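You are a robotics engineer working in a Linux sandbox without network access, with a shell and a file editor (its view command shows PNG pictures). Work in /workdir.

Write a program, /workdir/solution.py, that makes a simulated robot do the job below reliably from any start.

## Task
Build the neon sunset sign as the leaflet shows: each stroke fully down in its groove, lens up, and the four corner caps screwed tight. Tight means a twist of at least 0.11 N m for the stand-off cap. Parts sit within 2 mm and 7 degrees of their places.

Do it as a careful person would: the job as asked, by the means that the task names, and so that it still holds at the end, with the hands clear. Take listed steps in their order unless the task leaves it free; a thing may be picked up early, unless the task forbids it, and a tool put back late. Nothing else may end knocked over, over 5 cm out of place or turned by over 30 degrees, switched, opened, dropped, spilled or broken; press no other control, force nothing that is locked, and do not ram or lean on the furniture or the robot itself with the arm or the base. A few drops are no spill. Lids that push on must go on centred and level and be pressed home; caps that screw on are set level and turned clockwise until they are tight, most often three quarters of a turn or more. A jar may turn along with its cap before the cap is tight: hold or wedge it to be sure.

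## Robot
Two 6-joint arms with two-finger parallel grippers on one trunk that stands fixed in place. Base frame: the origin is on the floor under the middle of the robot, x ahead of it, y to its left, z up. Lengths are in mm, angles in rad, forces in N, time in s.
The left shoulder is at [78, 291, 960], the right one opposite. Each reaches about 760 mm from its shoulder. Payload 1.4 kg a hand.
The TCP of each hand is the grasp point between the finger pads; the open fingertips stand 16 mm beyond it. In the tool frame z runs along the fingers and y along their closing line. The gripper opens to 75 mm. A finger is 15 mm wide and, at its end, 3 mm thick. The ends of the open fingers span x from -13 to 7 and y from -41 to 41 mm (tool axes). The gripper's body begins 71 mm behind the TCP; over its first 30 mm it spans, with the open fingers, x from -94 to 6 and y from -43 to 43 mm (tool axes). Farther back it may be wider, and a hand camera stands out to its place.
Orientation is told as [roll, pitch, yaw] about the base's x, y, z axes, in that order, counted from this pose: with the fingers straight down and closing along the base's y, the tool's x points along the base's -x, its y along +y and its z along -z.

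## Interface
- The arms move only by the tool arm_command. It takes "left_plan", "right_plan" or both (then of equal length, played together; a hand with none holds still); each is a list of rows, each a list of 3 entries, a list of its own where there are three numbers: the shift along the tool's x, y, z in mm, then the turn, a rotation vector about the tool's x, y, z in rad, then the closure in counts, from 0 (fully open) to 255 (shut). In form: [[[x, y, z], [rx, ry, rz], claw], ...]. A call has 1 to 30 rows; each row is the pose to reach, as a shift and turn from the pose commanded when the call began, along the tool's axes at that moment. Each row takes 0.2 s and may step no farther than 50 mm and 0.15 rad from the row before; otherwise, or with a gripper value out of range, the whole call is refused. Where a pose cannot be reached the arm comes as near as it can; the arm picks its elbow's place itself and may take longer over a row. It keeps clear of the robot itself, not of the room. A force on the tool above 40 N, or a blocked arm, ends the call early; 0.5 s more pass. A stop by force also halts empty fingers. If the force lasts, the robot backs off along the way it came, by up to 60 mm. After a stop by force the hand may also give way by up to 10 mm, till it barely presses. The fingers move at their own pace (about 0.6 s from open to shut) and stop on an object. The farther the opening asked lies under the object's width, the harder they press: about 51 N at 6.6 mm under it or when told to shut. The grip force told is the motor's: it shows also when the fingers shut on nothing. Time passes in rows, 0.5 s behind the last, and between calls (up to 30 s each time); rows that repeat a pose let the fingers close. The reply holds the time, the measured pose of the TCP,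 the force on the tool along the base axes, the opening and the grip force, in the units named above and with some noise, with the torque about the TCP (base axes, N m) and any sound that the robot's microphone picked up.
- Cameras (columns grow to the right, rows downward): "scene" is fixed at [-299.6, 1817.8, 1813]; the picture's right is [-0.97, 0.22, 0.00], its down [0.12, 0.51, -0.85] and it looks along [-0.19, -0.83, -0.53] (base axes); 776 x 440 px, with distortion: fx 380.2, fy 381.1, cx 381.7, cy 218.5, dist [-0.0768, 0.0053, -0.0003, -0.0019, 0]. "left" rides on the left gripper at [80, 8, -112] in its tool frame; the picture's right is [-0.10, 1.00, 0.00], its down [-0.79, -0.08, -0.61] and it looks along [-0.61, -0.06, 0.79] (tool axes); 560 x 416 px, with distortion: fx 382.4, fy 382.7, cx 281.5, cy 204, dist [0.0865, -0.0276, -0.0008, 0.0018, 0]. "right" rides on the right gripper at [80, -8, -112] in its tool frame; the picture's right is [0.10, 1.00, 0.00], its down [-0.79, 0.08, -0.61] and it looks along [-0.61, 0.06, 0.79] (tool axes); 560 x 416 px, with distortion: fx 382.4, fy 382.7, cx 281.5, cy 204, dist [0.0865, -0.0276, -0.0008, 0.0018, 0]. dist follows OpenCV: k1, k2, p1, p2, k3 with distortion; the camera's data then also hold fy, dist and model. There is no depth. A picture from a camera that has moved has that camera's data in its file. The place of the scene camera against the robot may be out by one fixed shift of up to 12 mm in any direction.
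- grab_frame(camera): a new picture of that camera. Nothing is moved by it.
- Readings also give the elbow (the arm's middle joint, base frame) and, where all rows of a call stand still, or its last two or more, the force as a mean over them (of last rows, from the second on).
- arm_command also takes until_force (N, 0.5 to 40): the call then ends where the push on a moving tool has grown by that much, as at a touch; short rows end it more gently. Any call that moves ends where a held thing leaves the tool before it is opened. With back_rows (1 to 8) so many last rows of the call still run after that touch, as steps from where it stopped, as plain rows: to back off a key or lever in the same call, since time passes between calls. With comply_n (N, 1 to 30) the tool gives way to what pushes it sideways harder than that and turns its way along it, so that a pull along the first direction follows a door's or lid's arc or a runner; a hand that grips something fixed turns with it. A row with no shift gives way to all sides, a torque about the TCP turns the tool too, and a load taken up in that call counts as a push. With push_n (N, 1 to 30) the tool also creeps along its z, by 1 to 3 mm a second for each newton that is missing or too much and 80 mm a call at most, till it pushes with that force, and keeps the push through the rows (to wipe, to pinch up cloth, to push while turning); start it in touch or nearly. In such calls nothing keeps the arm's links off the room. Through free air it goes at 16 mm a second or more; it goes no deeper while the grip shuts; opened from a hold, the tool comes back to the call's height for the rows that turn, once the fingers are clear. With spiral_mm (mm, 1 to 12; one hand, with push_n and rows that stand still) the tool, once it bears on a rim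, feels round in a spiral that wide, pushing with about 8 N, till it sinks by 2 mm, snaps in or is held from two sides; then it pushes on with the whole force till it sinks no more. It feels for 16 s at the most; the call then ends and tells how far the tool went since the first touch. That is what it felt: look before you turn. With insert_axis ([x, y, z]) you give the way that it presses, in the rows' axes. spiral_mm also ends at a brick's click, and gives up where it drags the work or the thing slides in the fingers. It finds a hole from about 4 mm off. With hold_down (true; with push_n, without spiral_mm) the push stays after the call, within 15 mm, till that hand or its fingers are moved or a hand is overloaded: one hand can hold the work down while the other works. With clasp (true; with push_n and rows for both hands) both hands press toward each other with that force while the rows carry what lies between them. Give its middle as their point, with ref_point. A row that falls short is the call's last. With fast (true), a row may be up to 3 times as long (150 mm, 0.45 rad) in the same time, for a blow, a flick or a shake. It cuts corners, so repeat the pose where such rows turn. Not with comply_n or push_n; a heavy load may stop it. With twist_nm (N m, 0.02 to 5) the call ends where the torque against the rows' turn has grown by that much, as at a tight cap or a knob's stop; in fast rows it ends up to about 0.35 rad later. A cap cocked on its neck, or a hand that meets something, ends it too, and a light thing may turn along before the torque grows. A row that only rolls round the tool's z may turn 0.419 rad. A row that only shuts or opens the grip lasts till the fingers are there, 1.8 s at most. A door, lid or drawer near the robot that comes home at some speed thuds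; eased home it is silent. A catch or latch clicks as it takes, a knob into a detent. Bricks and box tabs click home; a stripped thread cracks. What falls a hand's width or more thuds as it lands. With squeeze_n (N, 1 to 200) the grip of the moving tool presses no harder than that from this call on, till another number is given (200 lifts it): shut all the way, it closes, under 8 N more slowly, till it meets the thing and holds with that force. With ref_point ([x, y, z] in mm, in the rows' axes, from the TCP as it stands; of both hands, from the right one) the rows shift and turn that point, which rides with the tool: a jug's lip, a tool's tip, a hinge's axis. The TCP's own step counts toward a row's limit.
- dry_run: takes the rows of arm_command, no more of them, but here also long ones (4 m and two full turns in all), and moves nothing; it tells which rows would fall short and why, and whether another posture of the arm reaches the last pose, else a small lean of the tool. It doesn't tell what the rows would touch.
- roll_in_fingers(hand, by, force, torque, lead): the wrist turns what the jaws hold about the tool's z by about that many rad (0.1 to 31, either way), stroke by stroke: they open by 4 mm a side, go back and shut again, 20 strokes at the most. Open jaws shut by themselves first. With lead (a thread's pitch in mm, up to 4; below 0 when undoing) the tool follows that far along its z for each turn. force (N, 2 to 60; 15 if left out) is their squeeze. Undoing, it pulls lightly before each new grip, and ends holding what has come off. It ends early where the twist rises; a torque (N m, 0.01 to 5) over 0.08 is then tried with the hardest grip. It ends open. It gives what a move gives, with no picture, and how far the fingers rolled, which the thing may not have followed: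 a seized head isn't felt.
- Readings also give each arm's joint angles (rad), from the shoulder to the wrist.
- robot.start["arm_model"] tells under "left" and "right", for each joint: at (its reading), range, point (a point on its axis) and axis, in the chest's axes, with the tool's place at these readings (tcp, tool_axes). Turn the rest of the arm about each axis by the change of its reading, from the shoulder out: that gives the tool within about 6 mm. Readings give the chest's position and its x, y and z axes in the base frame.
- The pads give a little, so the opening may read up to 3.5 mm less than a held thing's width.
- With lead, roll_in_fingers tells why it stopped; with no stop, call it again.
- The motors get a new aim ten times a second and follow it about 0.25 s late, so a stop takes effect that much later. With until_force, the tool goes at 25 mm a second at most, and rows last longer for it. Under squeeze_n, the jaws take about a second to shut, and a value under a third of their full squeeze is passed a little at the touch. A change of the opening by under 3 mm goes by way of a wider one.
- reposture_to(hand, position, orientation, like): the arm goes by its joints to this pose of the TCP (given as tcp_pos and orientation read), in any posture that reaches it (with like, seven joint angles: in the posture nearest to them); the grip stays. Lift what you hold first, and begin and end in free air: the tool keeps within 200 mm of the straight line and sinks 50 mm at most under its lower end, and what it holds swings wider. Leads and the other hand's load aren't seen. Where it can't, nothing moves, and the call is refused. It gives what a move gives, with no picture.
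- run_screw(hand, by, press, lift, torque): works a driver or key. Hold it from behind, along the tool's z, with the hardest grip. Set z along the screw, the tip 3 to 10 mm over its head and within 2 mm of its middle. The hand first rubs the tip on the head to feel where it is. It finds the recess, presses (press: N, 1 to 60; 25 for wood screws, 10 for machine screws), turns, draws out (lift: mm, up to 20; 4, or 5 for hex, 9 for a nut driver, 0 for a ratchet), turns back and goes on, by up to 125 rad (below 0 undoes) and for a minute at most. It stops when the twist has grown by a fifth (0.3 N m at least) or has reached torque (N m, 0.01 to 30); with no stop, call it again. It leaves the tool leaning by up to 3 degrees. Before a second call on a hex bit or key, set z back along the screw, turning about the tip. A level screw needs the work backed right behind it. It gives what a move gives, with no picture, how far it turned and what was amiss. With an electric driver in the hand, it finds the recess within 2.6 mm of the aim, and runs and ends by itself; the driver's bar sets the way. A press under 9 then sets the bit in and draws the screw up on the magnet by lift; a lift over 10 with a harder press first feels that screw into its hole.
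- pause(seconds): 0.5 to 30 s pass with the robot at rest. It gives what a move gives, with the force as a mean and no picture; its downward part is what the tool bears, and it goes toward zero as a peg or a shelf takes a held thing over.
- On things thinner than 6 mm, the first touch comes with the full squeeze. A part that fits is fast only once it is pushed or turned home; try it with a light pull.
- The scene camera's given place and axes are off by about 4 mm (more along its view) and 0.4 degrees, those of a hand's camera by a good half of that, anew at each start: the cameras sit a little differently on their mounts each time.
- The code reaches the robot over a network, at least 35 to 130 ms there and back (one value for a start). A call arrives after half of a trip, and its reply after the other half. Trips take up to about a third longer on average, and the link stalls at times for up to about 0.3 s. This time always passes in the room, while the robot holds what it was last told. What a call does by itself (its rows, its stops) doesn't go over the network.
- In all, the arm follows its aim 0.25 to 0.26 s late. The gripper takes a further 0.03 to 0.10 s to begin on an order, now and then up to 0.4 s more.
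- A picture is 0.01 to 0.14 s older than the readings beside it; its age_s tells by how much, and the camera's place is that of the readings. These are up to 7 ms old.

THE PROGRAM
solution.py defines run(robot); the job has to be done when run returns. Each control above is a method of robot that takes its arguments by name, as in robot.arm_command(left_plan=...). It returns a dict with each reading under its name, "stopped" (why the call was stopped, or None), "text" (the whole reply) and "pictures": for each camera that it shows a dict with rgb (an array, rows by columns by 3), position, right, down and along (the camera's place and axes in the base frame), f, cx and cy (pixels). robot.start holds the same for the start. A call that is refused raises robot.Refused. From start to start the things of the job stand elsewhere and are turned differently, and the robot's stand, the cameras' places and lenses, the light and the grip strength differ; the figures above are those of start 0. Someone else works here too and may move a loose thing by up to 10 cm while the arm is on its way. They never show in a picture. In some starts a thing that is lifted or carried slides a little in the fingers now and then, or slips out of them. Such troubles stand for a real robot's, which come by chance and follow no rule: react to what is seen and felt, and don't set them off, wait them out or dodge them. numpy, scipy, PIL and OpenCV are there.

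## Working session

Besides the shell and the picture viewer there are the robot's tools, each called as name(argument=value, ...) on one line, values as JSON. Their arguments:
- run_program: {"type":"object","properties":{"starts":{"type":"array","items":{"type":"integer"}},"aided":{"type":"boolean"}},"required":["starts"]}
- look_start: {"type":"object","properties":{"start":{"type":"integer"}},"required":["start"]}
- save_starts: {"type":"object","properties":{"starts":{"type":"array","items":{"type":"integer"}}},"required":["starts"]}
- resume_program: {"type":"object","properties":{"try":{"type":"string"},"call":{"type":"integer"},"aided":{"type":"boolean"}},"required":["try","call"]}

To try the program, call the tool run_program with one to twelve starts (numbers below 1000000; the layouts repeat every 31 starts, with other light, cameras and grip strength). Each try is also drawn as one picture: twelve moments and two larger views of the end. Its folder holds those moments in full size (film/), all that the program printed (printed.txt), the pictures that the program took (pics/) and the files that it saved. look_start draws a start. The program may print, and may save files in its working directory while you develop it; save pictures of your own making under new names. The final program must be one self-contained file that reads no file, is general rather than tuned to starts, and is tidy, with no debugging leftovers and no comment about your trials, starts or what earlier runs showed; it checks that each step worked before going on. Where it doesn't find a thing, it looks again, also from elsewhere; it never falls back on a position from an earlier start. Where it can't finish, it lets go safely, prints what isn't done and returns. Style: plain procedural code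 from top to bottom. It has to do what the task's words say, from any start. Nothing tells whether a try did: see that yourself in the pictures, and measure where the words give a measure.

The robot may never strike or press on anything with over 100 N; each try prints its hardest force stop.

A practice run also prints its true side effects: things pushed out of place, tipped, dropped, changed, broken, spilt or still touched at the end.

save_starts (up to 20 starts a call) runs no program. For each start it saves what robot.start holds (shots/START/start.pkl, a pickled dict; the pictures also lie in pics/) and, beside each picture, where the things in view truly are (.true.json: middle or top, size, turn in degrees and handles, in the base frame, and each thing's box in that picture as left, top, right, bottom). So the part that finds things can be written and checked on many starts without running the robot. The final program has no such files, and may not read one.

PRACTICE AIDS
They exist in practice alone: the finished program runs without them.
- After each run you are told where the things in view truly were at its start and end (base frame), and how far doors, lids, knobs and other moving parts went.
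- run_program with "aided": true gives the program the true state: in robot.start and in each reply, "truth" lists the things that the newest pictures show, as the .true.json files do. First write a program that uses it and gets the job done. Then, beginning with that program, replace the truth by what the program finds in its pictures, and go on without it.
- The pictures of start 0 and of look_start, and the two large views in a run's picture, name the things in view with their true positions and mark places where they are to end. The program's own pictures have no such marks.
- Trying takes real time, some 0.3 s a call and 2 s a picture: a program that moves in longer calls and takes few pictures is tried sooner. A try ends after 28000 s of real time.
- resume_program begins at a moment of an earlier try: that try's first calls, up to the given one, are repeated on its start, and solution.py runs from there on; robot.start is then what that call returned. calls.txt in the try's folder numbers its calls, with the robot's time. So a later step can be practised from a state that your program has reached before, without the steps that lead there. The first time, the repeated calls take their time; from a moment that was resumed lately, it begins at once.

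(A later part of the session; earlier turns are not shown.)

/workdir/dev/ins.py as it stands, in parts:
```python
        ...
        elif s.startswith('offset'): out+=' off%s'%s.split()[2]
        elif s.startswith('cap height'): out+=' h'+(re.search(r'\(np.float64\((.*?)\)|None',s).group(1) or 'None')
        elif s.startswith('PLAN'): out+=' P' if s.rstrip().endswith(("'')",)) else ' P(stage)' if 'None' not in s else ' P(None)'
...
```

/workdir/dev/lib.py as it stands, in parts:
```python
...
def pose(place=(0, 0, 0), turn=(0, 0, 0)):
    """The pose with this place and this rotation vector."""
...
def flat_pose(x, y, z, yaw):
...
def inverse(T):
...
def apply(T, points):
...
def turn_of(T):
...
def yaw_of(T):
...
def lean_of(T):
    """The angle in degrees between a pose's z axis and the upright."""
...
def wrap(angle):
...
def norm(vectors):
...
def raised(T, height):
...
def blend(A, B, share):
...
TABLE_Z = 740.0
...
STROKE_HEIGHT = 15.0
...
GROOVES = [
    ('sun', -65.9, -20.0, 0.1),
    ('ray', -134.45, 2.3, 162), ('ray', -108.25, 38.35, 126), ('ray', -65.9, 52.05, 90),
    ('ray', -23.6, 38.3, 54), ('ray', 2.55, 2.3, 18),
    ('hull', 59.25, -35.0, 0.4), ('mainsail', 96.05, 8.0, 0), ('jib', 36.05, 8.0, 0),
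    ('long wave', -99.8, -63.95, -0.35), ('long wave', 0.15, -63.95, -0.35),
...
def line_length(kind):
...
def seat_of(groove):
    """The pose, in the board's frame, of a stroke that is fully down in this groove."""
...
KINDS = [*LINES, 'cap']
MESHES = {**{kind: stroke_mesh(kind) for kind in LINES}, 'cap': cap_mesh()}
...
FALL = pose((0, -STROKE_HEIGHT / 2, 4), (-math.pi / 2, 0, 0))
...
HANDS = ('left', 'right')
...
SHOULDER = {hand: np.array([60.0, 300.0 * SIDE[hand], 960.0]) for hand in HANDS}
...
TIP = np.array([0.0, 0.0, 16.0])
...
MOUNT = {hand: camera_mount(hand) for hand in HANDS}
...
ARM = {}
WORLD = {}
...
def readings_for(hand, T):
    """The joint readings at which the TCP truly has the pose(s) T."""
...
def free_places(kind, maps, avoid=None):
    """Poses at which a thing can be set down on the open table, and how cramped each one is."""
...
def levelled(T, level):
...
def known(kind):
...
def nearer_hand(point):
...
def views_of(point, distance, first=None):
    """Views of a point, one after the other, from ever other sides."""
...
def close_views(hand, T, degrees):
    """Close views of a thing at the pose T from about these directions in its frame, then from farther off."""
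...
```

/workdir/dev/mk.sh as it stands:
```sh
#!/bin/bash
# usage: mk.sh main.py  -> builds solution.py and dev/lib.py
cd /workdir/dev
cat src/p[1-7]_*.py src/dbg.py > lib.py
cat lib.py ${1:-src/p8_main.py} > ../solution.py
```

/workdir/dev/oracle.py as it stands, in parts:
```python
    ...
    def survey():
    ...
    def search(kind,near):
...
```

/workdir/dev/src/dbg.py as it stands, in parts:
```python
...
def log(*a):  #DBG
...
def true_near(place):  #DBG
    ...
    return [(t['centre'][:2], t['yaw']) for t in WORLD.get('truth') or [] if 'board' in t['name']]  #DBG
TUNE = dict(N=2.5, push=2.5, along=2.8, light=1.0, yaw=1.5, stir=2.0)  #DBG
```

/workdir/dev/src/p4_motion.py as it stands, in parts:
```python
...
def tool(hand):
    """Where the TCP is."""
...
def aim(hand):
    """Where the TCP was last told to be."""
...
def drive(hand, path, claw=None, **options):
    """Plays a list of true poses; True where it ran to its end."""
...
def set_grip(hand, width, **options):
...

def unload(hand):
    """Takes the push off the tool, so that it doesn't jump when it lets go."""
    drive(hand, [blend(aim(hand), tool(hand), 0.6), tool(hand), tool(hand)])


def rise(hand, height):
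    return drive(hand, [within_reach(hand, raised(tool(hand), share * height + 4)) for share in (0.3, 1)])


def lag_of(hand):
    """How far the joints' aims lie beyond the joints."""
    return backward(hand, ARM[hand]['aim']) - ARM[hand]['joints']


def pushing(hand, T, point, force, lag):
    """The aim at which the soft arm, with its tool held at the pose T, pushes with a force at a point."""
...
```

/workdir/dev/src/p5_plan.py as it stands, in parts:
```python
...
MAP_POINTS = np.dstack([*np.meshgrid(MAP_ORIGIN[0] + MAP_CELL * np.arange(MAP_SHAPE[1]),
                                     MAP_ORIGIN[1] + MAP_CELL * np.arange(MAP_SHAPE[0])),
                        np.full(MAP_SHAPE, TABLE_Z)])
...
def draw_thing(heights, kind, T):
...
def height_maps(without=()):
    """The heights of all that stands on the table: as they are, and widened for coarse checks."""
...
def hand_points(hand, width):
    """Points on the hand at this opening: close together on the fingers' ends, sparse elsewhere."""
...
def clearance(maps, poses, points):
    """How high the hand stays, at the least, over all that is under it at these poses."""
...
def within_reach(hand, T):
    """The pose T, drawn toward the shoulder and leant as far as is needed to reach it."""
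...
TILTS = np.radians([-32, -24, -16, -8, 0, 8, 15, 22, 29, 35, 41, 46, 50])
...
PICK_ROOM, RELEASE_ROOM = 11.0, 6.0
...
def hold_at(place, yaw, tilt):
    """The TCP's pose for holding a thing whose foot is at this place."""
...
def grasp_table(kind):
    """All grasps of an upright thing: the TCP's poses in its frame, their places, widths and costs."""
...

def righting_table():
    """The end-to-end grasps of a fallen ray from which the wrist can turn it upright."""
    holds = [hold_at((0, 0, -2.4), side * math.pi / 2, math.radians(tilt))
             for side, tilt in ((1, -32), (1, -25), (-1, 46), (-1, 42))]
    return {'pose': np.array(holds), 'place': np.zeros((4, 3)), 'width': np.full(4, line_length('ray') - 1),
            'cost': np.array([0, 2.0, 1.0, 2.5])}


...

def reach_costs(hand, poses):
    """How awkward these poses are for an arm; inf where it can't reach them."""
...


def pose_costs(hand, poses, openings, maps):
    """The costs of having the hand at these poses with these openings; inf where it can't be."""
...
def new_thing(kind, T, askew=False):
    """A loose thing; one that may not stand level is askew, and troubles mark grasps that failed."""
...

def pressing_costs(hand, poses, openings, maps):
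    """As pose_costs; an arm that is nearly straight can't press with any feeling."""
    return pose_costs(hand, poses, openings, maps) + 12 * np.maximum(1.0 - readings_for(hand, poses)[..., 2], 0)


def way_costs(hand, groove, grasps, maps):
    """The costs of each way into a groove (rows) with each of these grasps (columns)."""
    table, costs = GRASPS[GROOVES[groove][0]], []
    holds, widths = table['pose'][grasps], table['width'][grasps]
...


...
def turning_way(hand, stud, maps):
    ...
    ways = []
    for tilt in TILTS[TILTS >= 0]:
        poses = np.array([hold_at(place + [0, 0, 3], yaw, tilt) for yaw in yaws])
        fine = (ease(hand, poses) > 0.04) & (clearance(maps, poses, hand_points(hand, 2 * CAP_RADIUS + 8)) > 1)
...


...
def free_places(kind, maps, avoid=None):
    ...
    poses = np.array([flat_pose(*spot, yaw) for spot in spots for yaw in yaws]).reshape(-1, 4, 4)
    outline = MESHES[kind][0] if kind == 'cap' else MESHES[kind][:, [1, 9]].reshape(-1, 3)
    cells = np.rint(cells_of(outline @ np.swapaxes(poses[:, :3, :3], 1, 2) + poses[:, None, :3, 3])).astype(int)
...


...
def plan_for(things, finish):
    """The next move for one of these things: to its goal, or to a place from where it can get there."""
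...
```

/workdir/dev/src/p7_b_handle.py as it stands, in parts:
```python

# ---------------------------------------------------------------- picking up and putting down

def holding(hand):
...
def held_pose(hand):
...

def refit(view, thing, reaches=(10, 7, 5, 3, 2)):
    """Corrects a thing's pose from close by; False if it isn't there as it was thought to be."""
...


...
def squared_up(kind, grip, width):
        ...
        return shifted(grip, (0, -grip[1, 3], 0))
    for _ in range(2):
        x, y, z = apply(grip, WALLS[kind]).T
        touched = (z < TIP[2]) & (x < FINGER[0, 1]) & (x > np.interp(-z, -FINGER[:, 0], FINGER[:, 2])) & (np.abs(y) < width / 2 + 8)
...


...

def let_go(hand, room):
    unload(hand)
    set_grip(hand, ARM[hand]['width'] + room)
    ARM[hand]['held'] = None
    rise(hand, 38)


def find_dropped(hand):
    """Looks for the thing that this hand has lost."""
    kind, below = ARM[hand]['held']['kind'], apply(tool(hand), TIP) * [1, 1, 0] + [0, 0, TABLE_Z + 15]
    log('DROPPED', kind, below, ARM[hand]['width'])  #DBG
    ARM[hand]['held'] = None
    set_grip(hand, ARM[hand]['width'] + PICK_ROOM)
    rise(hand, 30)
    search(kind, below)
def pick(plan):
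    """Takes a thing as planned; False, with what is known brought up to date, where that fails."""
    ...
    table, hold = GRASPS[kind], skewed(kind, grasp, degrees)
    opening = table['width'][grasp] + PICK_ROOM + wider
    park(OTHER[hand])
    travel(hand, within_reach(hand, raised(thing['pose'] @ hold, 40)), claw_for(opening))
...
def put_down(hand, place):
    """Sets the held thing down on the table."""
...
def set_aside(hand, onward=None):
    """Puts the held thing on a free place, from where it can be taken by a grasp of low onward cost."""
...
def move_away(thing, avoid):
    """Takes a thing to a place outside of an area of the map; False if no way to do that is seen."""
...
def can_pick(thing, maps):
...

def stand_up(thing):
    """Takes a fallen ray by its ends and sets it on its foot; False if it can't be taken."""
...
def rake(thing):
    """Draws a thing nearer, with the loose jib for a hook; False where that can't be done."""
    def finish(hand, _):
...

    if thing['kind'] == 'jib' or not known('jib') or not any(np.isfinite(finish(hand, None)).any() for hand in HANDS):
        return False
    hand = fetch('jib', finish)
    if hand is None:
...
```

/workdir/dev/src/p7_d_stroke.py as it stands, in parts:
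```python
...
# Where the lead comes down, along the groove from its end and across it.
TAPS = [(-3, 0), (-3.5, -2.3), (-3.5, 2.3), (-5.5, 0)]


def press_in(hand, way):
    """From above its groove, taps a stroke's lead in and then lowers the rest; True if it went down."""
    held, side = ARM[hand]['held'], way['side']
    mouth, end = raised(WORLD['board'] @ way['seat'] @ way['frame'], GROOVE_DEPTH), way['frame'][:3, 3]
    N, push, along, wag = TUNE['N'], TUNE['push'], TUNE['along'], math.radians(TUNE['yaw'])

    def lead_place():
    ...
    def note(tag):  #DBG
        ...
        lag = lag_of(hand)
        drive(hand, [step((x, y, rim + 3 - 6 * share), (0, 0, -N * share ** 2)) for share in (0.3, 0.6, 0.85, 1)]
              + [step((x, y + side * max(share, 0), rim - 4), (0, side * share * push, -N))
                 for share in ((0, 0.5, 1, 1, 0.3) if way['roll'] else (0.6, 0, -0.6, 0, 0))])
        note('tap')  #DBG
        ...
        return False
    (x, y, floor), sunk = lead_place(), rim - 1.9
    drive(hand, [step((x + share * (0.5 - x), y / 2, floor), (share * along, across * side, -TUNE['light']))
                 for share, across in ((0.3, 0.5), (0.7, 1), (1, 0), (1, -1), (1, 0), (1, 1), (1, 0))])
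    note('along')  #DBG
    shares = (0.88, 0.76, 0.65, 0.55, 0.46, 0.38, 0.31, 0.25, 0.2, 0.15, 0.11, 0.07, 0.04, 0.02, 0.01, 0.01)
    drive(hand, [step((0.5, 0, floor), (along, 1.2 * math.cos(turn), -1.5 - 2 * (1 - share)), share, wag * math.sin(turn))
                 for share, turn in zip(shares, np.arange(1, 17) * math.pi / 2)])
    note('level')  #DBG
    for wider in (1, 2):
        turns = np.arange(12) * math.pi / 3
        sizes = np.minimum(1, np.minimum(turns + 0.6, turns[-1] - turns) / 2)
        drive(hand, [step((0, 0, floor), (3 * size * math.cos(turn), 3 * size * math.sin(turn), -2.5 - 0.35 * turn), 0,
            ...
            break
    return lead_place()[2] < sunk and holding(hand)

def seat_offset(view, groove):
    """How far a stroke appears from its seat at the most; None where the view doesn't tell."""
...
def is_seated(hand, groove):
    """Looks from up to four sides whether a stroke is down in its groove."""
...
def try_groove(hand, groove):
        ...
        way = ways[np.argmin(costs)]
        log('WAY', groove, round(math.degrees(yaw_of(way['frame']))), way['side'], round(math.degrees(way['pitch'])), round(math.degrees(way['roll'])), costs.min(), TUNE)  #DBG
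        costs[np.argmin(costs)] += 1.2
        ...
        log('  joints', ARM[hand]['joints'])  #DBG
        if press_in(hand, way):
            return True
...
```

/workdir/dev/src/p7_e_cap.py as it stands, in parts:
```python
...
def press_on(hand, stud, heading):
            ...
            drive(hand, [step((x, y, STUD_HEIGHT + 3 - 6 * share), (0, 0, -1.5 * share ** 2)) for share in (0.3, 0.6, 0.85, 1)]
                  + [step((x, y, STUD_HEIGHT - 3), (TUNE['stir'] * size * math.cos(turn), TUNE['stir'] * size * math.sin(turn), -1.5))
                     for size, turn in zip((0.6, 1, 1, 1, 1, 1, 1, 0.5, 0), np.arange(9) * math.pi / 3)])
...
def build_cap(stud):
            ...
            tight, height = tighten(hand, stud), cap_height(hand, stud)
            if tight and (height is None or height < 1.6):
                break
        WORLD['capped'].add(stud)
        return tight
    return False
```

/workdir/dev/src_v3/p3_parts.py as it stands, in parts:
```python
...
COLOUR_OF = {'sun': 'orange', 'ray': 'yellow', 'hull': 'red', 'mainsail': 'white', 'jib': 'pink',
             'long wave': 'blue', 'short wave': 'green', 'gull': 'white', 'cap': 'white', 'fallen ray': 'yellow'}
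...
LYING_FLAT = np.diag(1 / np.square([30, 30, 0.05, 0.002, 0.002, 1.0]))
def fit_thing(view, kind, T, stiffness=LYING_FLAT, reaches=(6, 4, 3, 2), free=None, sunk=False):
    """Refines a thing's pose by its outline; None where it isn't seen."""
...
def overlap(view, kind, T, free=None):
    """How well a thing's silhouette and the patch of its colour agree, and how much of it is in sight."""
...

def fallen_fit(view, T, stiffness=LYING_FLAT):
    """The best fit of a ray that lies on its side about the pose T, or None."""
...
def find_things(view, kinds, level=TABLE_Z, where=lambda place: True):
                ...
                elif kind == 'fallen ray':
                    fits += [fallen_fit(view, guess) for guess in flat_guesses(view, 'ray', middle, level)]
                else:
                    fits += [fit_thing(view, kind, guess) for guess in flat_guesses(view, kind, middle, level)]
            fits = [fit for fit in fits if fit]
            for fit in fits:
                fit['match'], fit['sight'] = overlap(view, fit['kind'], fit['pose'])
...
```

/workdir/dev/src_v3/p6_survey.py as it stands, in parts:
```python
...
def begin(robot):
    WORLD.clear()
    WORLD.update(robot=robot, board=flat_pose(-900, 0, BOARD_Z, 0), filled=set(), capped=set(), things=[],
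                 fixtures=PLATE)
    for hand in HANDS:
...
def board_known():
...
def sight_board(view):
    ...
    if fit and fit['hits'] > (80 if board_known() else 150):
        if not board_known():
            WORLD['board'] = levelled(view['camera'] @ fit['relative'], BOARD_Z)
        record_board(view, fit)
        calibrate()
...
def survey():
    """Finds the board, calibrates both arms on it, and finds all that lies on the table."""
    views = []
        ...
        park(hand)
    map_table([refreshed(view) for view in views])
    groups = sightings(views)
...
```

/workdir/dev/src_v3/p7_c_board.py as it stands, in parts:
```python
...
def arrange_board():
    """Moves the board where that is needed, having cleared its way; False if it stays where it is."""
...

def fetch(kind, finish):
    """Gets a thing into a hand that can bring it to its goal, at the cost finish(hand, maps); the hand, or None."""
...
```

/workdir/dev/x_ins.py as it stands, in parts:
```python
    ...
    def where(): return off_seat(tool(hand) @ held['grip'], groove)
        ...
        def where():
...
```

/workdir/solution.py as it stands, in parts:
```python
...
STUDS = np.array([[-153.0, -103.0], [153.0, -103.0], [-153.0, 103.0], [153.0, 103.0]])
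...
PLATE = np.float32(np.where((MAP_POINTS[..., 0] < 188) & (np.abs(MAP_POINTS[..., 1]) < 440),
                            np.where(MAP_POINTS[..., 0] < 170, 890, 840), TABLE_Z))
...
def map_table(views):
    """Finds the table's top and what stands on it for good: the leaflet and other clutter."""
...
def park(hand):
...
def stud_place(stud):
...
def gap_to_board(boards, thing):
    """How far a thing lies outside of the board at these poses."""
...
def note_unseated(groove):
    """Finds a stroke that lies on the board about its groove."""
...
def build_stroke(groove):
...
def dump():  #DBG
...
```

```bash
cd /workdir/dev; cp -r src src_v4; python3 - <<'E'
def sub(p, old, new, cnt=1):
    s=open('src/'+p).read(); assert s.count(old)>=1, (p, old); 
    if cnt==1: assert s.count(old)==1, (p, old, s.count(old))
    open('src/'+p,'w').write(s.replace(old,new))
def between(p, a, b, new):
    s=open('src/'+p).read(); i=s.index(a); j=s.index(b,i) if b else len(s)
    open('src/'+p,'w').write(s[:i]+new+s[j:])

between('p4_motion.py','def unload','def lag_of','''def unload(hand):
    """Takes all but a little of the push off the tool; slowly, or the arm would spring up."""
    start, now = aim(hand), tool(hand)
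    end = pushing(hand, now, apply(now, TIP), (0, 0, -0.6), 0)
    drive(hand, [blend(start, end, share) for share in (0.22, 0.44, 0.62, 0.77, 0.88, 0.96, 1)])


def rise(hand, height):
    return drive(hand, [within_reach(hand, raised(tool(hand), share * height + 3)) for share in (0, 0.15, 0.4, 0.7, 1)])


''')

between('p7_b_handle.py','def let_go','def find_dropped','''def let_go(hand, room):
    """Opens the fingers by this much, and wider where there is space for that, and leaves upward."""
    unload(hand)
    maps, width, held = height_maps(), ARM[hand]['width'] + room, ARM[hand]['held']
    if held:
        draw_thing(maps[0], held['kind'], held_pose(hand))
    for _ in range(3):
        width += 3 * (clearance(maps, raised(tool(hand), 4), hand_points(hand, width + 7)) > 0)
    set_grip(hand, width)
    ARM[hand]['held'] = None
    rise(hand, 38)


''')

between('p7_b_handle.py','def refit','WALLS =','''def close_spread(thing):
    return np.diag(1 / np.square([30, 30, 1.5 if thing['askew'] else 0.7, 0.003, 0.003, 0.001 if thing['kind'] == 'cap' else 1.0]))


def refit(view, thing, reaches=(10, 7, 5, 3, 2)):
    """Corrects a thing's pose from close by; False if it isn't there as it was thought to be."""
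    kind, T = thing['kind'], thing['pose']
    fit = fit_thing(view, kind, T, close_spread(thing), reaches)
    if fit:  #DBG
        log('  refit', kind, (fit['pose'] - T)[:3, 3], math.degrees(wrap(yaw_of(fit['pose']) - yaw_of(T))), fit['hits'], fit['share'], fit['miss'])  #DBG
    if not fit or fit['share'] < 0.35:
        return thing['askew'] and overlap(view, kind, T)[0] > 0.35
    if COLOUR_OF[kind] == 'yellow' and fit['miss'] > 0.6 and not thing['askew']:
        rival = ray_fit(view, 'fallen ray' if kind == 'ray' else 'ray', fit['pose'], close_spread(thing))
        if rival and rival['miss'] < fit['miss'] - 0.2:
            return False
    thing['pose'] = fit['pose']
    return True


''')
between('p3_parts.py','def fallen_fit','# ------','''def ray_fit(view, kind, T, stiffness=LYING_FLAT):
    """The best fit of an upright or a fallen ray about the pose T, or None."""
    fits = filter(None, [fit_thing(view, kind, T @ flat_pose(0, aside, 0, yaw), stiffness, (10, 7, 5, 3, 2))
                         for aside in (-5, 0, 5) for yaw in ((0,) if kind == 'ray' else (0, math.pi))])
    return min(fits, key=lambda fit: fit['miss'], default=None)


''')
sub('p3_parts.py',"fits += [fallen_fit(view, guess) for","fits += [ray_fit(view, kind, guess) for")
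sub('p3_parts.py',"fits = [fit for fit in fits if fit]\n","fits = [fit for fit in fits if fit and where(fit['pose'][:3, 3] + [0, 0, 8])]\n")
sub('p7_b_handle.py',"opening = table['width'][grasp] + PICK_ROOM + wider\n","opening = table['width'][grasp] + PICK_ROOM + wider + 6 * thing['askew']\n")

between('p5_plan.py','def righting_table','def reach_costs','''def fallen_table():
    """The grasps of a fallen ray, with the costs of turning it upright from each; its lens lies toward y."""
    length = line_length('ray') - 1
    turning = {(1, -39): 0.0, (1, -32): 1.5, (-1, 46): 2.0, (-1, 50): 2.5}
    grasps = [(hold_at((0, 1, -2.8), side * math.pi / 2, math.radians(tilt)), length, tilt, turning.get((side, tilt), np.inf))
              for side in (1, -1) for tilt in (-39, *np.rint(np.degrees(TILTS)))]
    grasps += [(hold_at((0, 0, -3.6), yaw, tilt), STROKE_HEIGHT, math.degrees(tilt), np.inf) for yaw in (0, math.pi) for tilt in TILTS]
    poses, widths, tilts, righting = map(np.array, zip(*grasps))
    return {'pose': poses, 'place': np.zeros((len(poses), 3)), 'width': widths, 'righting': righting,
            'cost': (tilts / 45) ** 2 + 2 * (widths < length)}


GRASPS = {**{kind: grasp_table(kind) for kind in KINDS}, 'fallen ray': fallen_table()}


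''')
sub('p5_plan.py',"outline = MESHES[kind][0] if kind == 'cap' else MESHES[kind][:, [1, 9]].reshape(-1, 3)","outline = MESHES[kind][0] if kind == 'cap' else MESHES[kind][:, [1, 5, 9]].reshape(-1, 3)")
between('p5_plan.py','def pressing_costs','def way_costs','''def pressing_costs(hand, poses, openings, maps):
    """As pose_costs; an arm that is nearly straight has no feeling, and a camera that is low has no view."""
    lowness = np.arccos(-(poses @ MOUNT[hand])[..., 2, 2])
    return (pose_costs(hand, poses, openings, maps) + 12 * np.maximum(1.0 - readings_for(hand, poses)[..., 2], 0)
            + 12 * np.maximum(lowness - 1.2, 0))


''')

between('p7_b_handle.py','def stand_up','# ------','''def clear_round(thing):
    """Moves away a neighbour that keeps the hands from a thing; False if that wouldn't help."""
    others = sorted((other for other in WORLD['things'] if other is not thing),
                    key=lambda other: norm((other['pose'] - thing['pose'])[:3, 3]))[:5]
    if not can_pick(thing, height_maps(without=others)):
        return False
    round_about = np.uint8(norm(MAP_POINTS - thing['pose'][:3, 3]) < 150)
    others.sort(key=lambda other: not can_pick(thing, height_maps(without=[other])))
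    return any(move_away(other, round_about) for other in others)


''')
sub('p7_b_handle.py',"""    if thing['kind'] == 'jib' or not known('jib') or not any(np.isfinite(finish(hand, None)).any() for hand in HANDS):
        return False
""","""    far = min(norm((thing['pose'][:3, 3] - SHOULDER[hand])[:2]) for hand in HANDS) > 480
    if not far or thing['kind'] == 'jib' or not known('jib') or not any(np.isfinite(finish(hand, None)).any() for hand in HANDS):
        return False
""")

between('p7_c_board.py','def fetch',None,'''# ---------------------------------------------------------------- fetching

def fetch(kind, finish):
    """Gets a thing into a hand that can bring it to its goal, at the cost finish(hand, maps); the hand, or None."""
    arranged = False
    for _ in range(16):
        if kind == 'ray' and known('fallen ray') and not known(kind):
            if not stand_up():
                return None
            continue
        if not known(kind):
            if kind == 'fallen ray' or not search(kind, WORLD['board'][:3, 3]):
                return None
            continue
        askew = [thing for thing in known(kind) if thing['askew']]
        maps = height_maps(without=askew)
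        costs = {hand: finish(hand, maps) for hand in HANDS}
        awkward = min((costs[hand] + GRASPS[kind]['cost']).min() for hand in HANDS) > 7
        plan = plan_for(askew or known(kind), costs)
        log('PLAN', kind, plan and (plan['hand'], round(float(plan['cost']), 1), plan['thing']['pose'][:3, 3].round().tolist(), 'tilt', round(180 - lean_of(GRASPS[kind]['pose'][plan['grasp']])), 'skew', int(plan['skew']), plan['place'][:2, 3].tolist() if 'place' in plan else ''))  #DBG
        if plan is None and any(clear_round(thing) for thing in known(kind) if not can_pick(thing, height_maps())):
            continue
        if (plan is None or awkward and not askew) and not arranged:
            arranged = True
            if arrange_board():
                continue
        if plan is None:
            if not any(rake(thing) for thing in known(kind) if not can_pick(thing, maps)):
                return None
        elif pick(plan):
            if 'place' not in plan:
                return plan['hand']
            put_down(plan['hand'], plan['place'])
    return None


def tell_sides(thing):
    """Looks along a fallen ray, from either end, to tell its lens from its foot."""
    flip, for_flip = flat_pose(0, 0, 0, math.pi), 0.0
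    for _, view in zip(range(3), close_views(nearer_hand(thing['pose'][:3, 3]), thing['pose'], (0, 180))):
        fits = [ray_fit(view, 'fallen ray', thing['pose'] @ T, close_spread(thing), (0,)) for T in (np.eye(4), flip)]
        log('  fallen', [fit and round(float(fit['miss']), 2) for fit in fits], true_near(thing['pose'][:3, 3]))  #DBG
        if all(fits) and min(fit['miss'] for fit in fits) < 0.85:
            thing['pose'], for_flip = fits[0]['pose'], for_flip + fits[0]['miss'] - fits[1]['miss']
        if abs(for_flip) > 0.25:
            break
    thing['pose'] = thing['pose'] @ (flip if for_flip > 0 else np.eye(4))


def stand_up():
    """Takes a fallen ray by its ends and sets it on its foot; False if it can't be taken."""
    for thing in known('fallen ray'):
        tell_sides(thing)
    hand = fetch('fallen ray', lambda hand, maps: GRASPS['fallen ray']['righting'])
    if hand is None:
        return not known('fallen ray')
    held, holds = ARM[hand]['held'], GRASPS['ray']['pose']
    grip = held['grip'] @ FALL
    grasp = np.argmin(((holds - inverse(grip))[:, :3, :3] ** 2).sum((1, 2)))
    log('STAND UP', hand, np.degrees(turn_of(grip @ pose() @ holds[grasp])))  #DBG
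    # The wrist turns as far as the table lets it; the ray drops through the last few degrees.
    grip[:3, :3] = holds[grasp, :3, :3].T
    ARM[hand]['held'] = dict(new_thing('ray', levelled(held['pose'], TABLE_Z)), grasp=grasp, grip=grip, taken=grip)
    rise(hand, 45)
    set_aside(hand)
    return True
''')
sub('p3_parts.py',"def ray_fit(view, kind, T, stiffness=LYING_FLAT):","def ray_fit(view, kind, T, stiffness=LYING_FLAT, yaws=(0, math.pi)):")
sub('p3_parts.py',"for yaw in ((0,) if kind == 'ray' else (0, math.pi))])","for yaw in yaws])")

# insertion
s=open('src/p7_d_stroke.py').read()
s=s.replace('''def press_in(hand, way):
    """From above its groove, taps a stroke's lead in and then lowers the rest; True if it went down."""''','''def press_in(hand, way, slack):
    """From above its groove, taps a stroke's lead in and then lowers the rest; True if it went down to within slack."""''')
s=s.replace("    N, push, along, wag = TUNE['N'], TUNE['push'], TUNE['along'], math.radians(TUNE['yaw'])\n","")
s=s.replace("-N * share","-TAP_FORCE * share").replace("side * share * push, -N","side * share * TAP_FORCE, -TAP_FORCE").replace("for share in ((0, 0.5, 1, 1, 0.3) if way['roll'] else (0.6, 0, -0.6, 0, 0))])","for share in (0, 0.5, 1, 1, 0.3)])").replace("y + side * max(share, 0)","y + side * share")
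s=s.replace("(share * along, across * side, -TUNE['light'])","(share * END_FORCE, across * side, -1)").replace("(along, 1.2","(END_FORCE, 1.2").replace("wag *","WAG *")
s=s.replace("TAPS = [(-3, 0), (-3.5, -2.3), (-3.5, 2.3), (-5.5, 0)]\n","TAPS = [(-3, 0), (-3.5, -2.3), (-3.5, 2.3), (-5.5, 0)]\nTAP_FORCE, END_FORCE, WAG = 2.5, 2.8, math.radians(1.5)\n")
s=s.replace("    (x, y, floor), sunk = lead_place(), rim - 1.9\n","    x, y, floor = lead_place()\n")
s=s.replace("    note('along')  #DBG\n","    note('along')  #DBG\n    if lead_place()[0] > 6.3 or lead_place()[2] > floor + 1.7:\n        return False\n")
s=s.replace("    note('level')  #DBG\n","    note('level')  #DBG\n    if norm(lead_place()[:2]) > 9:\n        return False\n")
s=s.replace("    return lead_place()[2] < sunk and holding(hand)","    return lead_place()[2] < floor + slack and holding(hand)")
s=s.replace("    for _ in range(2):\n        way = ways","    for slack in (1.3, 2.6):\n        way = ways").replace("if press_in(hand, way):","if press_in(hand, way, slack):").replace(", costs.min(), TUNE)",", costs.min())")
s+='''

def unseated_grooves():
    """Looks over the whole sign once more; the grooves whose strokes are no longer down."""
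    doubtful = set(WORLD['filled'])
    for x, y in ((-95, 40), (-70, -60), (70, -60), (80, 30), (0, 50)):
        for view in views_of(apply(WORLD['board'], (x, y, 0)), 210):
            for groove in sorted(doubtful):
                seat = WORLD['board'] @ seat_of(groove)
                if overlap(view, GROOVES[groove][0], seat)[1] > 0.9 and norm((seat - view['camera'])[:3, 3]) < 270:
                    offset = seat_offset(view, groove)
                    doubtful -= {groove} if offset is not None and offset < 1.2 else set()
            break
    log('DOUBTFUL', sorted(doubtful))  #DBG
    return [groove for groove in sorted(doubtful) if not is_seated(nearer_hand((WORLD['board'] @ seat_of(groove))[:3, 3]), groove)]
'''
open('src/p7_d_stroke.py','w').write(s)
s=open('src/p7_e_cap.py').read()
s=s.replace("TUNE['stir']","2")
open('src/p7_e_cap.py','w').write(s)
sub('dbg.py',"TUNE = dict(N=2.5, push=2.5, along=2.8, light=1.0, yaw=1.5, stir=2.0)  #DBG\n","")
E
cat oracle.py | head -80
```

```text
# whole-job dry run: kinematic robot, oracle vision; catches slips in the code and dead ends in the planning
import sys,time,os,types,math,pickle,numpy as np
src=open('/workdir/dev/lib.py').read()+open('/workdir/dev/src/p8_main.py').read()
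def make(s,verbose):
    M=types.ModuleType('m'); exec(compile(src,'/workdir/dev/full.py','exec'),M.__dict__); g=M.__dict__
    import ld
    W,A=M.WORLD,M.ARM; out=[]
    def log(*a):
        line=' '.join(str(np.round(x,1).tolist() if isinstance(x,(np.ndarray,float,np.floating)) else x) for x in a)
        if verbose and not line.startswith(' '): print('[%.0f]'%W.get('time',0),line,flush=True)
        out.append(line)
    g['log']=log; g['trace']=lambda *a:None; g['keep_view']=lambda *a:None; g['dump']=lambda:None
    class Fake:
        class Refused(Exception): pass
        def __init__(r):
            r.start=pickle.load(open(f'/workdir/shots/{s}/start.pkl','rb')); r.r=dict(r.start); r.T={}; r.shut={h:0 for h in M.HANDS}
            for h in M.HANDS:
                T=M.pose(r.r[h+'_tcp_pos']); T[:3,:3]=M.Rotation.from_euler('xyz',r.r[h+'_orientation']).as_matrix()@M.FINGERS_DOWN; r.T[h]=T
        def arm_command(r,**k):
            for h in M.HANDS:
                if h+'_plan' in k:
                    p=k[h+'_plan']; prev=np.eye(4); f=3 if k.get('fast') else 1
                    for row in p:
                        T=M.pose(row[0],row[1]); d=M.inverse(prev)@T; assert M.norm(d[:3,3])<=50*f and M.norm(M.turn_of(d))<=.15*f; prev=T
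                    r.T[h]=r.T[h]@T; r.r[h+'_tcp_pos']=r.T[h][:3,3].tolist(); r.r[h+'_orientation']=M.Rotation.from_matrix(r.T[h][:3,:3]@M.FINGERS_DOWN).as_euler('xyz').tolist()
                    r.r[h+'_width']=max(75*(1-p[-1][2]/255),r.shut[h])
            r.r['t']+=.2*len(p)+.6; r.r['text']=''; r.r['stopped']=None; return r.r
        def grab_frame(r,camera): r.r['t']+=.3; return {'pictures':{camera:r.start['pictures'][camera]}}
    R=Fake()
    def survey():
        T=ld.truth(s); b=[t for t in T if 'board' in t['name']][0]
        W['board']=M.flat_pose(*b['centre'][:2],770,math.radians(b['yaw']))
        W['things']=[M.new_thing(ld.KN[t['name']],M.flat_pose(*t['centre'][:2],740,math.radians(t['yaw']))) for t in T if t['name'] in ld.KN]
        fx=M.PLATE.copy()
        for t in T:
            if t['name'] not in ld.KN and 'board' not in t['name']:
                m=np.zeros(M.MAP_SHAPE,np.uint8); P=M.flat_pose(*t['centre'][:2],0,math.radians(t['yaw']))
                M.fill_hull(m,M.cells_of(M.apply(P,np.c_[np.sign(M.STUDS)*np.array(t['size'][:2])/2,np.zeros(4)])))
                if t['name']=='leaflet':
                    behind=M.MAP_CELL*(np.arange(M.MAP_SHAPE[1])-m.argmax(1)[:,None]); fx=np.maximum(fx,m*(740+np.minimum(20+2*behind,265)))
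                else: fx=np.maximum(fx,m*t['foot_top_z'][1])
        W['fixtures']=np.float32(fx)
        front=min([t['pose'][0,3] for t in W['things']]+[b['centre'][0]-120])-35
        W['table']=np.uint8((M.MAP_POINTS[...,0]>max(front,195))&(M.MAP_POINTS[...,0]<front+700)&(abs(M.MAP_POINTS[...,1])<600)); W['unseen']=0*W['table']
        log('N',len(W['things']))
    g['survey']=survey; g['refit']=lambda *a,**k:True; g['see_board']=lambda *a,**k:True; g['locate_board']=lambda *a,**k:True
    g['see_grip']=lambda view,*a:None
    g['seat_offset']=lambda *a:0.5; g['cap_height']=lambda *a:0.0
    def wrapf(name,before=None,after=None):
        f=g[name]
        def w(*a,**k):
            if before: before(*a,**k)
            x=f(*a,**k); return after(x,*a,**k) if after else x
        g[name]=w
    def shut(h,w): R.shut[h]=w
    wrapf('pick',lambda p:shut(p['hand'],M.GRASPS[p['thing']['kind']]['width'][p['grasp']]-1))
    wrapf('let_go',None,lambda x,h,room:shut(h,0))
    wrapf('pull_board',lambda goal:[shut(h,5) for h in M.HANDS],lambda x,goal:([shut(h,0) for h in M.HANDS],x)[1])
    wrapf('press_in',None,lambda x,*a:True); wrapf('press_on',None,lambda x,*a:True)
    def tighten(h,stud):
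        way=M.turning_way(h,stud,M.height_maps()); log('TURNING',h,way and np.degrees([way['tilt'],way['sweep']])); return True
    g['tighten']=tighten
    def search(kind,near):
        log('SEARCH',kind,near)
        if W.get('raked') is not None and W['raked']['kind']==kind: W['things'].append(W.pop('raked')); return True
        return False
    g['search']=search
    wrapf('rake',lambda t:W.update(raked=t))
    return M,R,out
if __name__=='__main__':
    open('/workdir/dev/full.py','w').write(src)
    for s in [int(a) for a in sys.argv[1:] if a!='-v']:
        t0=time.time(); M,R,out=make(s,'-v' in sys.argv); M.print=lambda *a:out.append('END '+str(a)); M.run(R)
        c=lambda k:sum(l.startswith(k) for l in out)
        print(s,out[0],'picks',c('closed'),'down',c('DOWN'),'away',c('AWAY'),'pull',c('PULL'),'rake',c('RAKE'),[l for l in out if l.startswith('FAILED')],[l[8:] for l in out if l.startswith('TURNING')],[l[8:] for l in out if l.startswith('ARRANGE')],'sim %.0f cpu %.0f'%(R.r['t'],time.time()-t0),flush=True)
```

```bash
cd /workdir/dev; cat > src/p8_main.py <<'E'


# ---------------------------------------------------------------- the job

def rake_in_far_things():
    """While the jib is still loose, draws in what will be out of reach when its turn comes."""
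    def too_far(thing):
        turn = KINDS.index(thing['kind']) if thing['kind'] in KINDS else len(KINDS)
        earlier = [other for other in WORLD['things'] if other['kind'] in KINDS[:turn]]
        return gap_to_board(WORLD['board'], thing) > 34 and not can_pick(thing, height_maps(without=earlier))

    for _ in range(6):
        if not any(rake(thing) for thing in WORLD['things'] if too_far(thing)):
            return


def mend_strokes():
    """Checks all strokes that are in, and sets those in again that have come up."""
    for groove in unseated_grooves():
        note_unseated(groove)
        build_stroke(groove)


def build_sign():
    """Does the leaflet's steps in their order, and ends at the first one that can't be done."""
    if not survey():
        return
    arrange_board()
    for groove, (kind, *_) in enumerate(GROOVES):
        log('GROOVE', groove, kind)  #DBG
        if kind == 'jib':
            rake_in_far_things()
        if not build_stroke(groove):
            log('FAILED', groove)  #DBG
            continue  #DBG
            return
    mend_strokes()
    arrange_board()
    for stud in sorted(range(len(STUDS)), key=lambda stud: -stud_place(stud)[0]):
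        log('STUD', stud)  #DBG
        build_cap(stud)
    mend_strokes()


def hands_clear():
    for hand in HANDS:
        if holding(hand):
            set_aside(hand)
        park(hand)


def run(robot):
    begin(robot)
    try:  #DBG
        work(robot)  #DBG
    finally:  #DBG
        dump()  #DBG
def work(robot):  #DBG
    for step in (build_sign, hands_clear):
        try:
            step()
        except robot.Refused as refusal:
            print('The robot refused a move:', refusal)
    undone = [f'{kind} (step {groove + 1})' for groove, (kind, *_) in enumerate(GROOVES) if groove not in WORLD['filled']]
    undone += [f'cap {stud + 1}' for stud in range(len(STUDS)) if stud not in WORLD['tight']]
    print('Not done: ' + ', '.join(undone) if undone else 'The sign is built.')
E
python3 - <<'E'
def sub(p, old, new):
    s=open('src/'+p).read(); assert s.count(old)==1, (p, old, s.count(old))
    open('src/'+p,'w').write(s.replace(old,new))
sub('p6_survey.py',"capped=set(), things=[],\n                 fixtures=PLATE)","capped=set(), tight=set(),\n                 things=[], fixtures=PLATE)")
sub('p6_survey.py',"and finds all that lies on the table.\"\"\"","and finds all that lies on the table; False without a board.\"\"\"")
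sub('p6_survey.py',"    map_table([refreshed","    if not board_known():\n        return False\n    map_table([refreshed")
open('src/p6_survey.py','a').write("    return True\n")
sub('p7_e_cap.py',"""            if tight and (height is None or height < 1.6):
                break
        WORLD['capped'].add(stud)
        return tight
    return False""","""            if tight and (height is None or height < 1.6):
                WORLD['tight'].add(stud)
                break
        WORLD['capped'].add(stud)
        return""")
sub('p7_e_cap.py',"        if hand is None:\n            return False\n","        if hand is None:\n            return\n")
s=open('oracle.py').read()
s=s.replace("log('N',len(W['things']))","log('N',len(W['things'])); return True").replace("g['seat_offset']=lambda *a:0.5;","g['seat_offset']=lambda *a:0.5; g['overlap']=lambda *a:(1,1);")
s=s.replace("[l[8:] for l in out if l.startswith('TURNING')],","'tilts',[int(l.split(\"'tilt', \")[1].split(',')[0]) for l in out if l.startswith('PLAN') and 'tilt' in l and l.endswith(\"'')\")],")
open('oracle.py','w').write(s)
E
./mk.sh; python3 undef.py ../solution.py | grep -v 'unused local'; (python3 oracle.py 0 1 2 3 4 5 6 7 8 9 10 11 12 13 14 15 > /tmp/o1 2>&1 &  python3 oracle.py 16 17 18 19 20 21 22 23 24 25 26 27 28 29 30 > /tmp/o2 2>&1; wait); cat /tmp/o1 /tmp/o2 | sed 's/np.float64//g' | cut -c1-260
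```

```text
unused globals ['SUNK_PROFILE', '_', 'camera_mount', 'grasp_table', 'leads_of', 'off_seat', 'run', 'stroke_creases', 'time']
0 N 15 picks 20 down 5 away 2 pull 20 rake 0 ['FAILED 13'] tilts [16, 8, 15, 29, 8, 0, 8, 29, 8, 0, 8, 0, 29, 41, 29] ['[498.0, -26.0] -95.0 [438.0, -26.0] -87.0', '[460.3, -50.4] -89.8 [430.3, -20.4] -89.8'] sim 801 cpu 9
1 N 15 picks 19 down 4 away 1 pull 10 rake 0 ['FAILED 5'] tilts [16, 8, 8, 15, 22, 16, 22, 8, 0, 0, 0, 0, 15, 8, 35] ['[481.0, 70.0] -90.0 [406.0, 85.0] -90.0', '[429.0, 70.8] -93.4 [429.0, 70.8] -93.4'] sim 698 cpu 8
2 N 15 picks 18 down 3 away 2 pull 10 rake 0 ['FAILED 13'] tilts [8, 0, 16, 35, 22, 35, 22, 29, 15, 8, 8, 15, 8, 22, 29] ['[480.0, -7.0] -92.0 [420.0, -7.0] -92.0', '[443.6, 15.9] -89.2 [443.6, 15.9] -89.2'] sim 654 cpu 7
3 N 15 picks 19 down 4 away 2 pull 10 rake 0 ['FAILED 5', 'FAILED 13'] tilts [8, 8, 8, 22, 29, 0, 22, 8, 0, 0, 22, 0, 35, 35, 22] ['[480.0, -60.0] -90.0 [420.0, -45.0] -90.0', '[435.6, -60.1] -92.8 [435.6, -60.1] -92.8'] sim 690 cpu 7
4 N 15 picks 18 down 3 away 0 pull 0 rake 0 ['FAILED 15'] tilts [8, 15, 22, 22, 8, 29, 8, 8, 8, 0, 29, 16, 0, 15, 29] ['[418.0, -94.0] -86.0 [418.0, -94.0] -86.0', '[418.0, -94.0] -86.0 [418.0, -94.0] -86.0'] sim 536 cpu 6
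5 N 15 picks 19 down 4 away 0 pull 0 rake 0 ['FAILED 15'] tilts [8, 0, 15, 15, 0, 35, 0, 8, 0, 8, 0, 22, 15, 0, 8] ['[396.0, -61.0] -92.0 [396.0, -61.0] -92.0', '[396.0, -61.0] -92.0 [396.0, -61.0] -92.0'] sim 572 cpu 7
6 N 15 picks 21 down 6 away 2 pull 10 rake 0 ['FAILED 15'] tilts [8, 8, 15, 8, 22, 15, 15, 22, 0, 8, 8, 8, 0, 15, 29] ['[524.0, -106.0] -88.0 [419.0, -61.0] -88.0', '[396.5, -78.4] -92.0 [396.5, -78.4] -92.0'] sim 731 cpu 8
7 N 15 picks 21 down 6 away 3 pull 10 rake 0 ['FAILED 4', 'FAILED 5', 'FAILED 13'] tilts [8, 8, 22, 29, 8, 15, 8, 0, 8, 0, 0, 29, 22, 35, 8] ['[480.0, -60.0] -90.0 [420.0, -45.0] -90.0', '[435.6, -60.1] -92.8 [435.6, -60.1] -92.8'] sim 757 cpu 7
8 N 15 picks 19 down 4 away 2 pull 10 rake 0 ['FAILED 15'] tilts [8, 8, 22, 29, 0, 35, 8, 35, 35, 0, 8, 35, 8, 8, 35] ['[530.0, -160.0] -90.0 [455.0, -40.0] -90.0', '[432.3, -31.3] -93.7 [432.3, -31.3] -93.7'] sim 695 cpu 8
9 N 15 picks 19 down 4 away 2 pull 20 rake 0 ['FAILED 4', 'FAILED 5', 'FAILED 12', 'FAILED 13', 'FAILED 15'] tilts [8, 0, 15, 8, 0, 29, 15, 0, 29, 8, 8, 15, 15, 0, 0] ['[473.0, 42.0] -83.0 [428.0, 27.0] -91.0', '[456.1, 47.5] -90.4 [426.1, 32.5] -90.4'] sim 86
10 N 15 picks 16 down 1 away 0 pull 10 rake 0 ['FAILED 5'] tilts [8, 8, 15, 29, 8, 22, 41, 0, 8, 8, 22, 0, 0, 41, 29] ['[492.0, -21.0] -85.0 [432.0, -21.0] -85.0', '[454.4, -46.2] -87.7 [454.4, -46.2] -87.7'] sim 616 cpu 6
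11 N 15 picks 19 down 4 away 3 pull 10 rake 0 ['FAILED 15'] tilts [22, 8, 0, 8, 8, 35, 22, 16, 29, 35, 16, 15, 35, 29, 0] ['[601.0, 8.0] 87.0 [481.0, 38.0] 87.0', '[454.0, 16.7] 85.6 [454.0, 16.7] 85.6'] sim 678 cpu 7
12 N 15 picks 18 down 4 away 1 pull 10 rake 0 ['FAILED 4', 'FAILED 5'] tilts [22, 22, 35, 35, 8, 29, 15, 8, 8, 35, 8, 15, 35, 41] ['[590.0, -66.0] -92.0 [515.0, -36.0] -92.0', '[525.3, -60.6] -94.8 [525.3, -60.6] -94.8', '[525.3, -60.6] -94.8 [525.3, -60.6] -9
13 N 15 picks 21 down 6 away 0 pull 0 rake 0 ['FAILED 4', 'FAILED 5'] tilts [8, 8, 29, 29, 15, 8, 0, 8, 0, 15, 8, 22, 8, 8, 15] ['[404.0, -128.0] -86.0 [404.0, -128.0] -86.0', '[404.0, -128.0] -86.0 [404.0, -128.0] -86.0'] sim 593 cpu 7
14 N 11 picks 11 down 0 away 0 pull 0 rake 0 ['FAILED 4', 'FAILED 5', 'FAILED 8', 'FAILED 11', 'FAILED 13', 'FAILED 15'] tilts [8, 0, 8, 29, 0, 29, 8, 16, 0, 0, 29] ['[369.0, 93.0] -90.0 [369.0, 93.0] -90.0', '[369.0, 93.0] -90.0 [369.0, 93.0] -90.0'] sim 333 
15 N 15 picks 20 down 5 away 0 pull 0 rake 0 ['FAILED 15'] tilts [16, 15, 35, 35, 35, 29, 8, 35, 35, 8, 15, 24, 8, 22, 35] ['[530.0, -10.0] -90.0 [530.0, -10.0] -90.0', '[530.0, -10.0] -90.0 [530.0, -10.0] -90.0'] sim 581 cpu 7
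16 N 15 picks 21 down 6 away 2 pull 10 rake 0 ['FAILED 4', 'FAILED 5'] tilts [8, 0, 15, 15, 0, 15, 8, 8, 8, 22, 0, 0, 22, 8, 15] ['[530.0, -110.0] -90.0 [440.0, -65.0] -90.0', '[415.9, -78.8] -93.6 [415.9, -78.8] -93.6'] sim 746 cpu 8
17 N 15 picks 22 down 7 away 1 pull 10 rake 2 ['FAILED 15'] tilts [29, 8, 8, 22, 8, 50, 8, 8, 8, 50, 8, 0, 22, 8, 8, 22, 0] ['[524.0, -52.0] 94.0 [434.0, -37.0] 94.0', '[412.6, -54.7] 89.9 [412.6, -54.7] 89.9', '[412.6, -54.7] 89.9 [412.6, -54.7] 89.9'] sim 74
18 N 15 picks 17 down 2 away 0 pull 0 rake 0 ['FAILED 13', 'FAILED 15'] tilts [8, 0, 8, 15, 8, 0, 0, 15, 0, 0, 8, 0, 0, 22, 35] ['[424.0, -62.0] -89.0 [424.0, -62.0] -89.0', '[424.0, -62.0] -89.0 [424.0, -62.0] -89.0'] sim 514 cpu 6
19 N 15 picks 24 down 9 away 3 pull 20 rake 0 ['FAILED 5'] tilts [22, 22, 8, 15, 15, 15, 8, 22, 41, 0, 15, 8, 29, 35, 0, 8] ['[535.0, -59.0] -179.0 [535.0, -89.0] 133.0', '[512.7, -74.5] 135.8 [452.7, -29.5] 95.8', '[431.3, -4.6] 98.7 [431.3, -4.6] 98.7'] sim 
20 N 15 picks 22 down 7 away 2 pull 10 rake 0 ['FAILED 5'] tilts [8, 8, 22, 15, 22, 8, 50, 8, 8, 8, 8, 0, 15, 29, 22] ['[530.0, -60.0] -90.0 [455.0, -60.0] -90.0', '[433.5, -78.1] -94.4 [433.5, -78.1] -94.4'] sim 736 cpu 9
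21 N 15 picks 21 down 6 away 2 pull 10 rake 0 ['FAILED 5', 'FAILED 15'] tilts [0, 8, 29, 46, 15, 8, 15, 8, 0, 22, 0, 15, 15, 8, 29] ['[498.0, 59.0] -91.0 [423.0, 59.0] -91.0', '[415.8, 80.3] -87.5 [415.8, 80.3] -87.5'] sim 724 cpu 8
22 N 15 picks 18 down 3 away 0 pull 10 rake 0 ['FAILED 8', 'FAILED 13'] tilts [8, 0, 0, 29, 29, 8, 0, 22, 0, 15, 15, 8, 0, 29, 29] ['[464.0, 0.0] -84.0 [419.0, 0.0] -92.0', '[440.4, 9.4] -89.0 [440.4, 9.4] -89.0'] sim 684 cpu 7
23 N 15 picks 21 down 6 away 0 pull 10 rake 1 ['FAILED 5', 'FAILED 15'] tilts [8, 15, 15, 15, 29, 0, 15, 46, 15, 8, 29, 15, 8, 8, 29, 29] ['[428.0, -93.0] -94.0 [428.0, -93.0] -94.0', '[428.0, -93.0] -94.0 [413.0, -93.0] -86.0'] sim 767 cpu 9
24 N 15 picks 22 down 7 away 3 pull 20 rake 0 ['FAILED 15'] tilts [15, 8, 8, 15, 8, 35, 0, 22, 8, 8, 15, 0, 0, 22, 29] ['[480.0, -110.0] -90.0 [435.0, -80.0] -82.0', '[450.9, -93.2] -84.7 [420.9, -78.2] -84.7'] sim 902 cpu 10
25 N 15 picks 18 down 3 away 0 pull 0 rake 0 ['FAILED 15'] tilts [8, 8, 29, 8, 22, 29, 0, 22, 8, 8, 0, 8, 8, 0, 0] ['[430.0, 40.0] -90.0 [430.0, 40.0] -90.0', '[430.0, 40.0] -90.0 [430.0, 40.0] -90.0'] sim 534 cpu 7
26 N 15 picks 20 down 5 away 1 pull 10 rake 0 ['FAILED 15'] tilts [8, 8, 15, 35, 24, 8, 35, 29, 8, 8, 8, 22, 15, 0, 35] ['[529.0, 55.0] -89.0 [439.0, 10.0] -89.0', '[416.8, 31.0] -85.5 [416.8, 31.0] -85.5'] sim 696 cpu 8
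27 N 15 picks 22 down 7 away 2 pull 10 rake 0 ['FAILED 3', 'FAILED 4', 'FAILED 5'] tilts [8, 8, 0, 8, 29, 8, 8, 8, 15, 8, 8, 8, 29, 15, 8] ['[527.0, -1.0] -89.0 [437.0, -16.0] -89.0', '[416.4, 8.1] -85.5 [416.4, 8.1] -85.5'] sim 770 cpu 8
28 N 15 picks 26 down 11 away 1 pull 10 rake 2 ['FAILED 15'] tilts [8, 0, 8, 22, 50, 15, 41, 35, 8, 35, 22, 8, 8, 0, 15, 8, 29] ['[530.0, 40.0] -90.0 [455.0, 25.0] -90.0', '[475.9, 48.7] -86.6 [475.9, 48.7] -86.6', '[475.9, 48.7] -86.6 [475.9, 48.7] -86.6', '[
29 N 15 picks 20 down 5 away 3 pull 10 rake 0 ['FAILED 5'] tilts [15, 8, 15, 29, 15, 29, 22, 0, 8, 8, 35, 0, 15, 22, 8] ['[480.0, -110.0] -90.0 [420.0, -110.0] -82.0', '[435.9, -120.5] -86.3 [435.9, -120.5] -86.3'] sim 678 cpu 7
30 N 15 picks 21 down 6 away 1 pull 10 rake 0 ['FAILED 5', 'FAILED 13'] tilts [8, 29, 22, 35, 22, 0, 29, 8, 8, 8, 8, 8, 0, 29, 15] ['[461.0, 39.0] -92.0 [416.0, 54.0] -92.0', '[440.4, 37.7] -95.6 [440.4, 37.7] -95.6'] sim 734 cpu 8
```

```bash
cd /workdir/dev; cat > x_main.py <<'E'

def topple(rng):
    table = GRASPS['ray']
    ends = np.where((table['width'] > 8) & (table['pose'][:, 2, 2] < -0.98), 0, np.inf)
    hand = fetch('ray', lambda hand, maps: ends)
    if hand is None: return None
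    held = ARM[hand]['held']
    opts = []
    for s in (1, -1):
        grip = held['grip'] @ pose(turn=(s * 0.6, 0, 0))
        g = np.argmin(((table['pose'] - inverse(grip))[:, :3, :3] ** 2).sum((1, 2)))
        maps = height_maps()
        places, _ = free_places('ray', maps)
        c = pose_costs(hand, places @ table['pose'][g], np.full(len(places), 45.0), maps)
        opts += [(grip, g, p) for p in places[c < 1.2]]
    grip, g, place = opts[rng.randrange(len(opts))]
    held.update(grip=grip, taken=grip, grasp=g)
    put_down(hand, place)
    WORLD['things'].pop()
    return place

def work(robot):
    import random
    rng = random.Random(1)
    begin(robot)
    survey()
    arrange_board()
    for k in range(6):
        if WORLD['time'] > 620: break
        log('GROOVE topple', k)
        place = topple(rng)
        if place is None: continue
        search('ray', place[:3, 3])
        log('TOPPLED', true_near(place[:3, 3]), len(known('fallen ray')))
        for _ in range(3):
            if not known('fallen ray'): break
            ok = stand_up()
            if not ok: log('FAILED stand'); break
            place = WORLD['things'][-1]['pose']; WORLD['things'].pop()
            search('ray', place[:3, 3])
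            log('RESULT', true_near(place[:3, 3]), len(known('fallen ray')))
    for groove in (0, 1, 2, 3):
        log('GROOVE', groove, GROOVES[groove][0])
        build_stroke(groove)
        if WORLD['time'] > 700: break
    log('GROOVE check', unseated_grooves())

def run(robot):
    try:
        work(robot)
    finally:
        dump()
E
./mk.sh x_main.py
```

```text
(no output)
```

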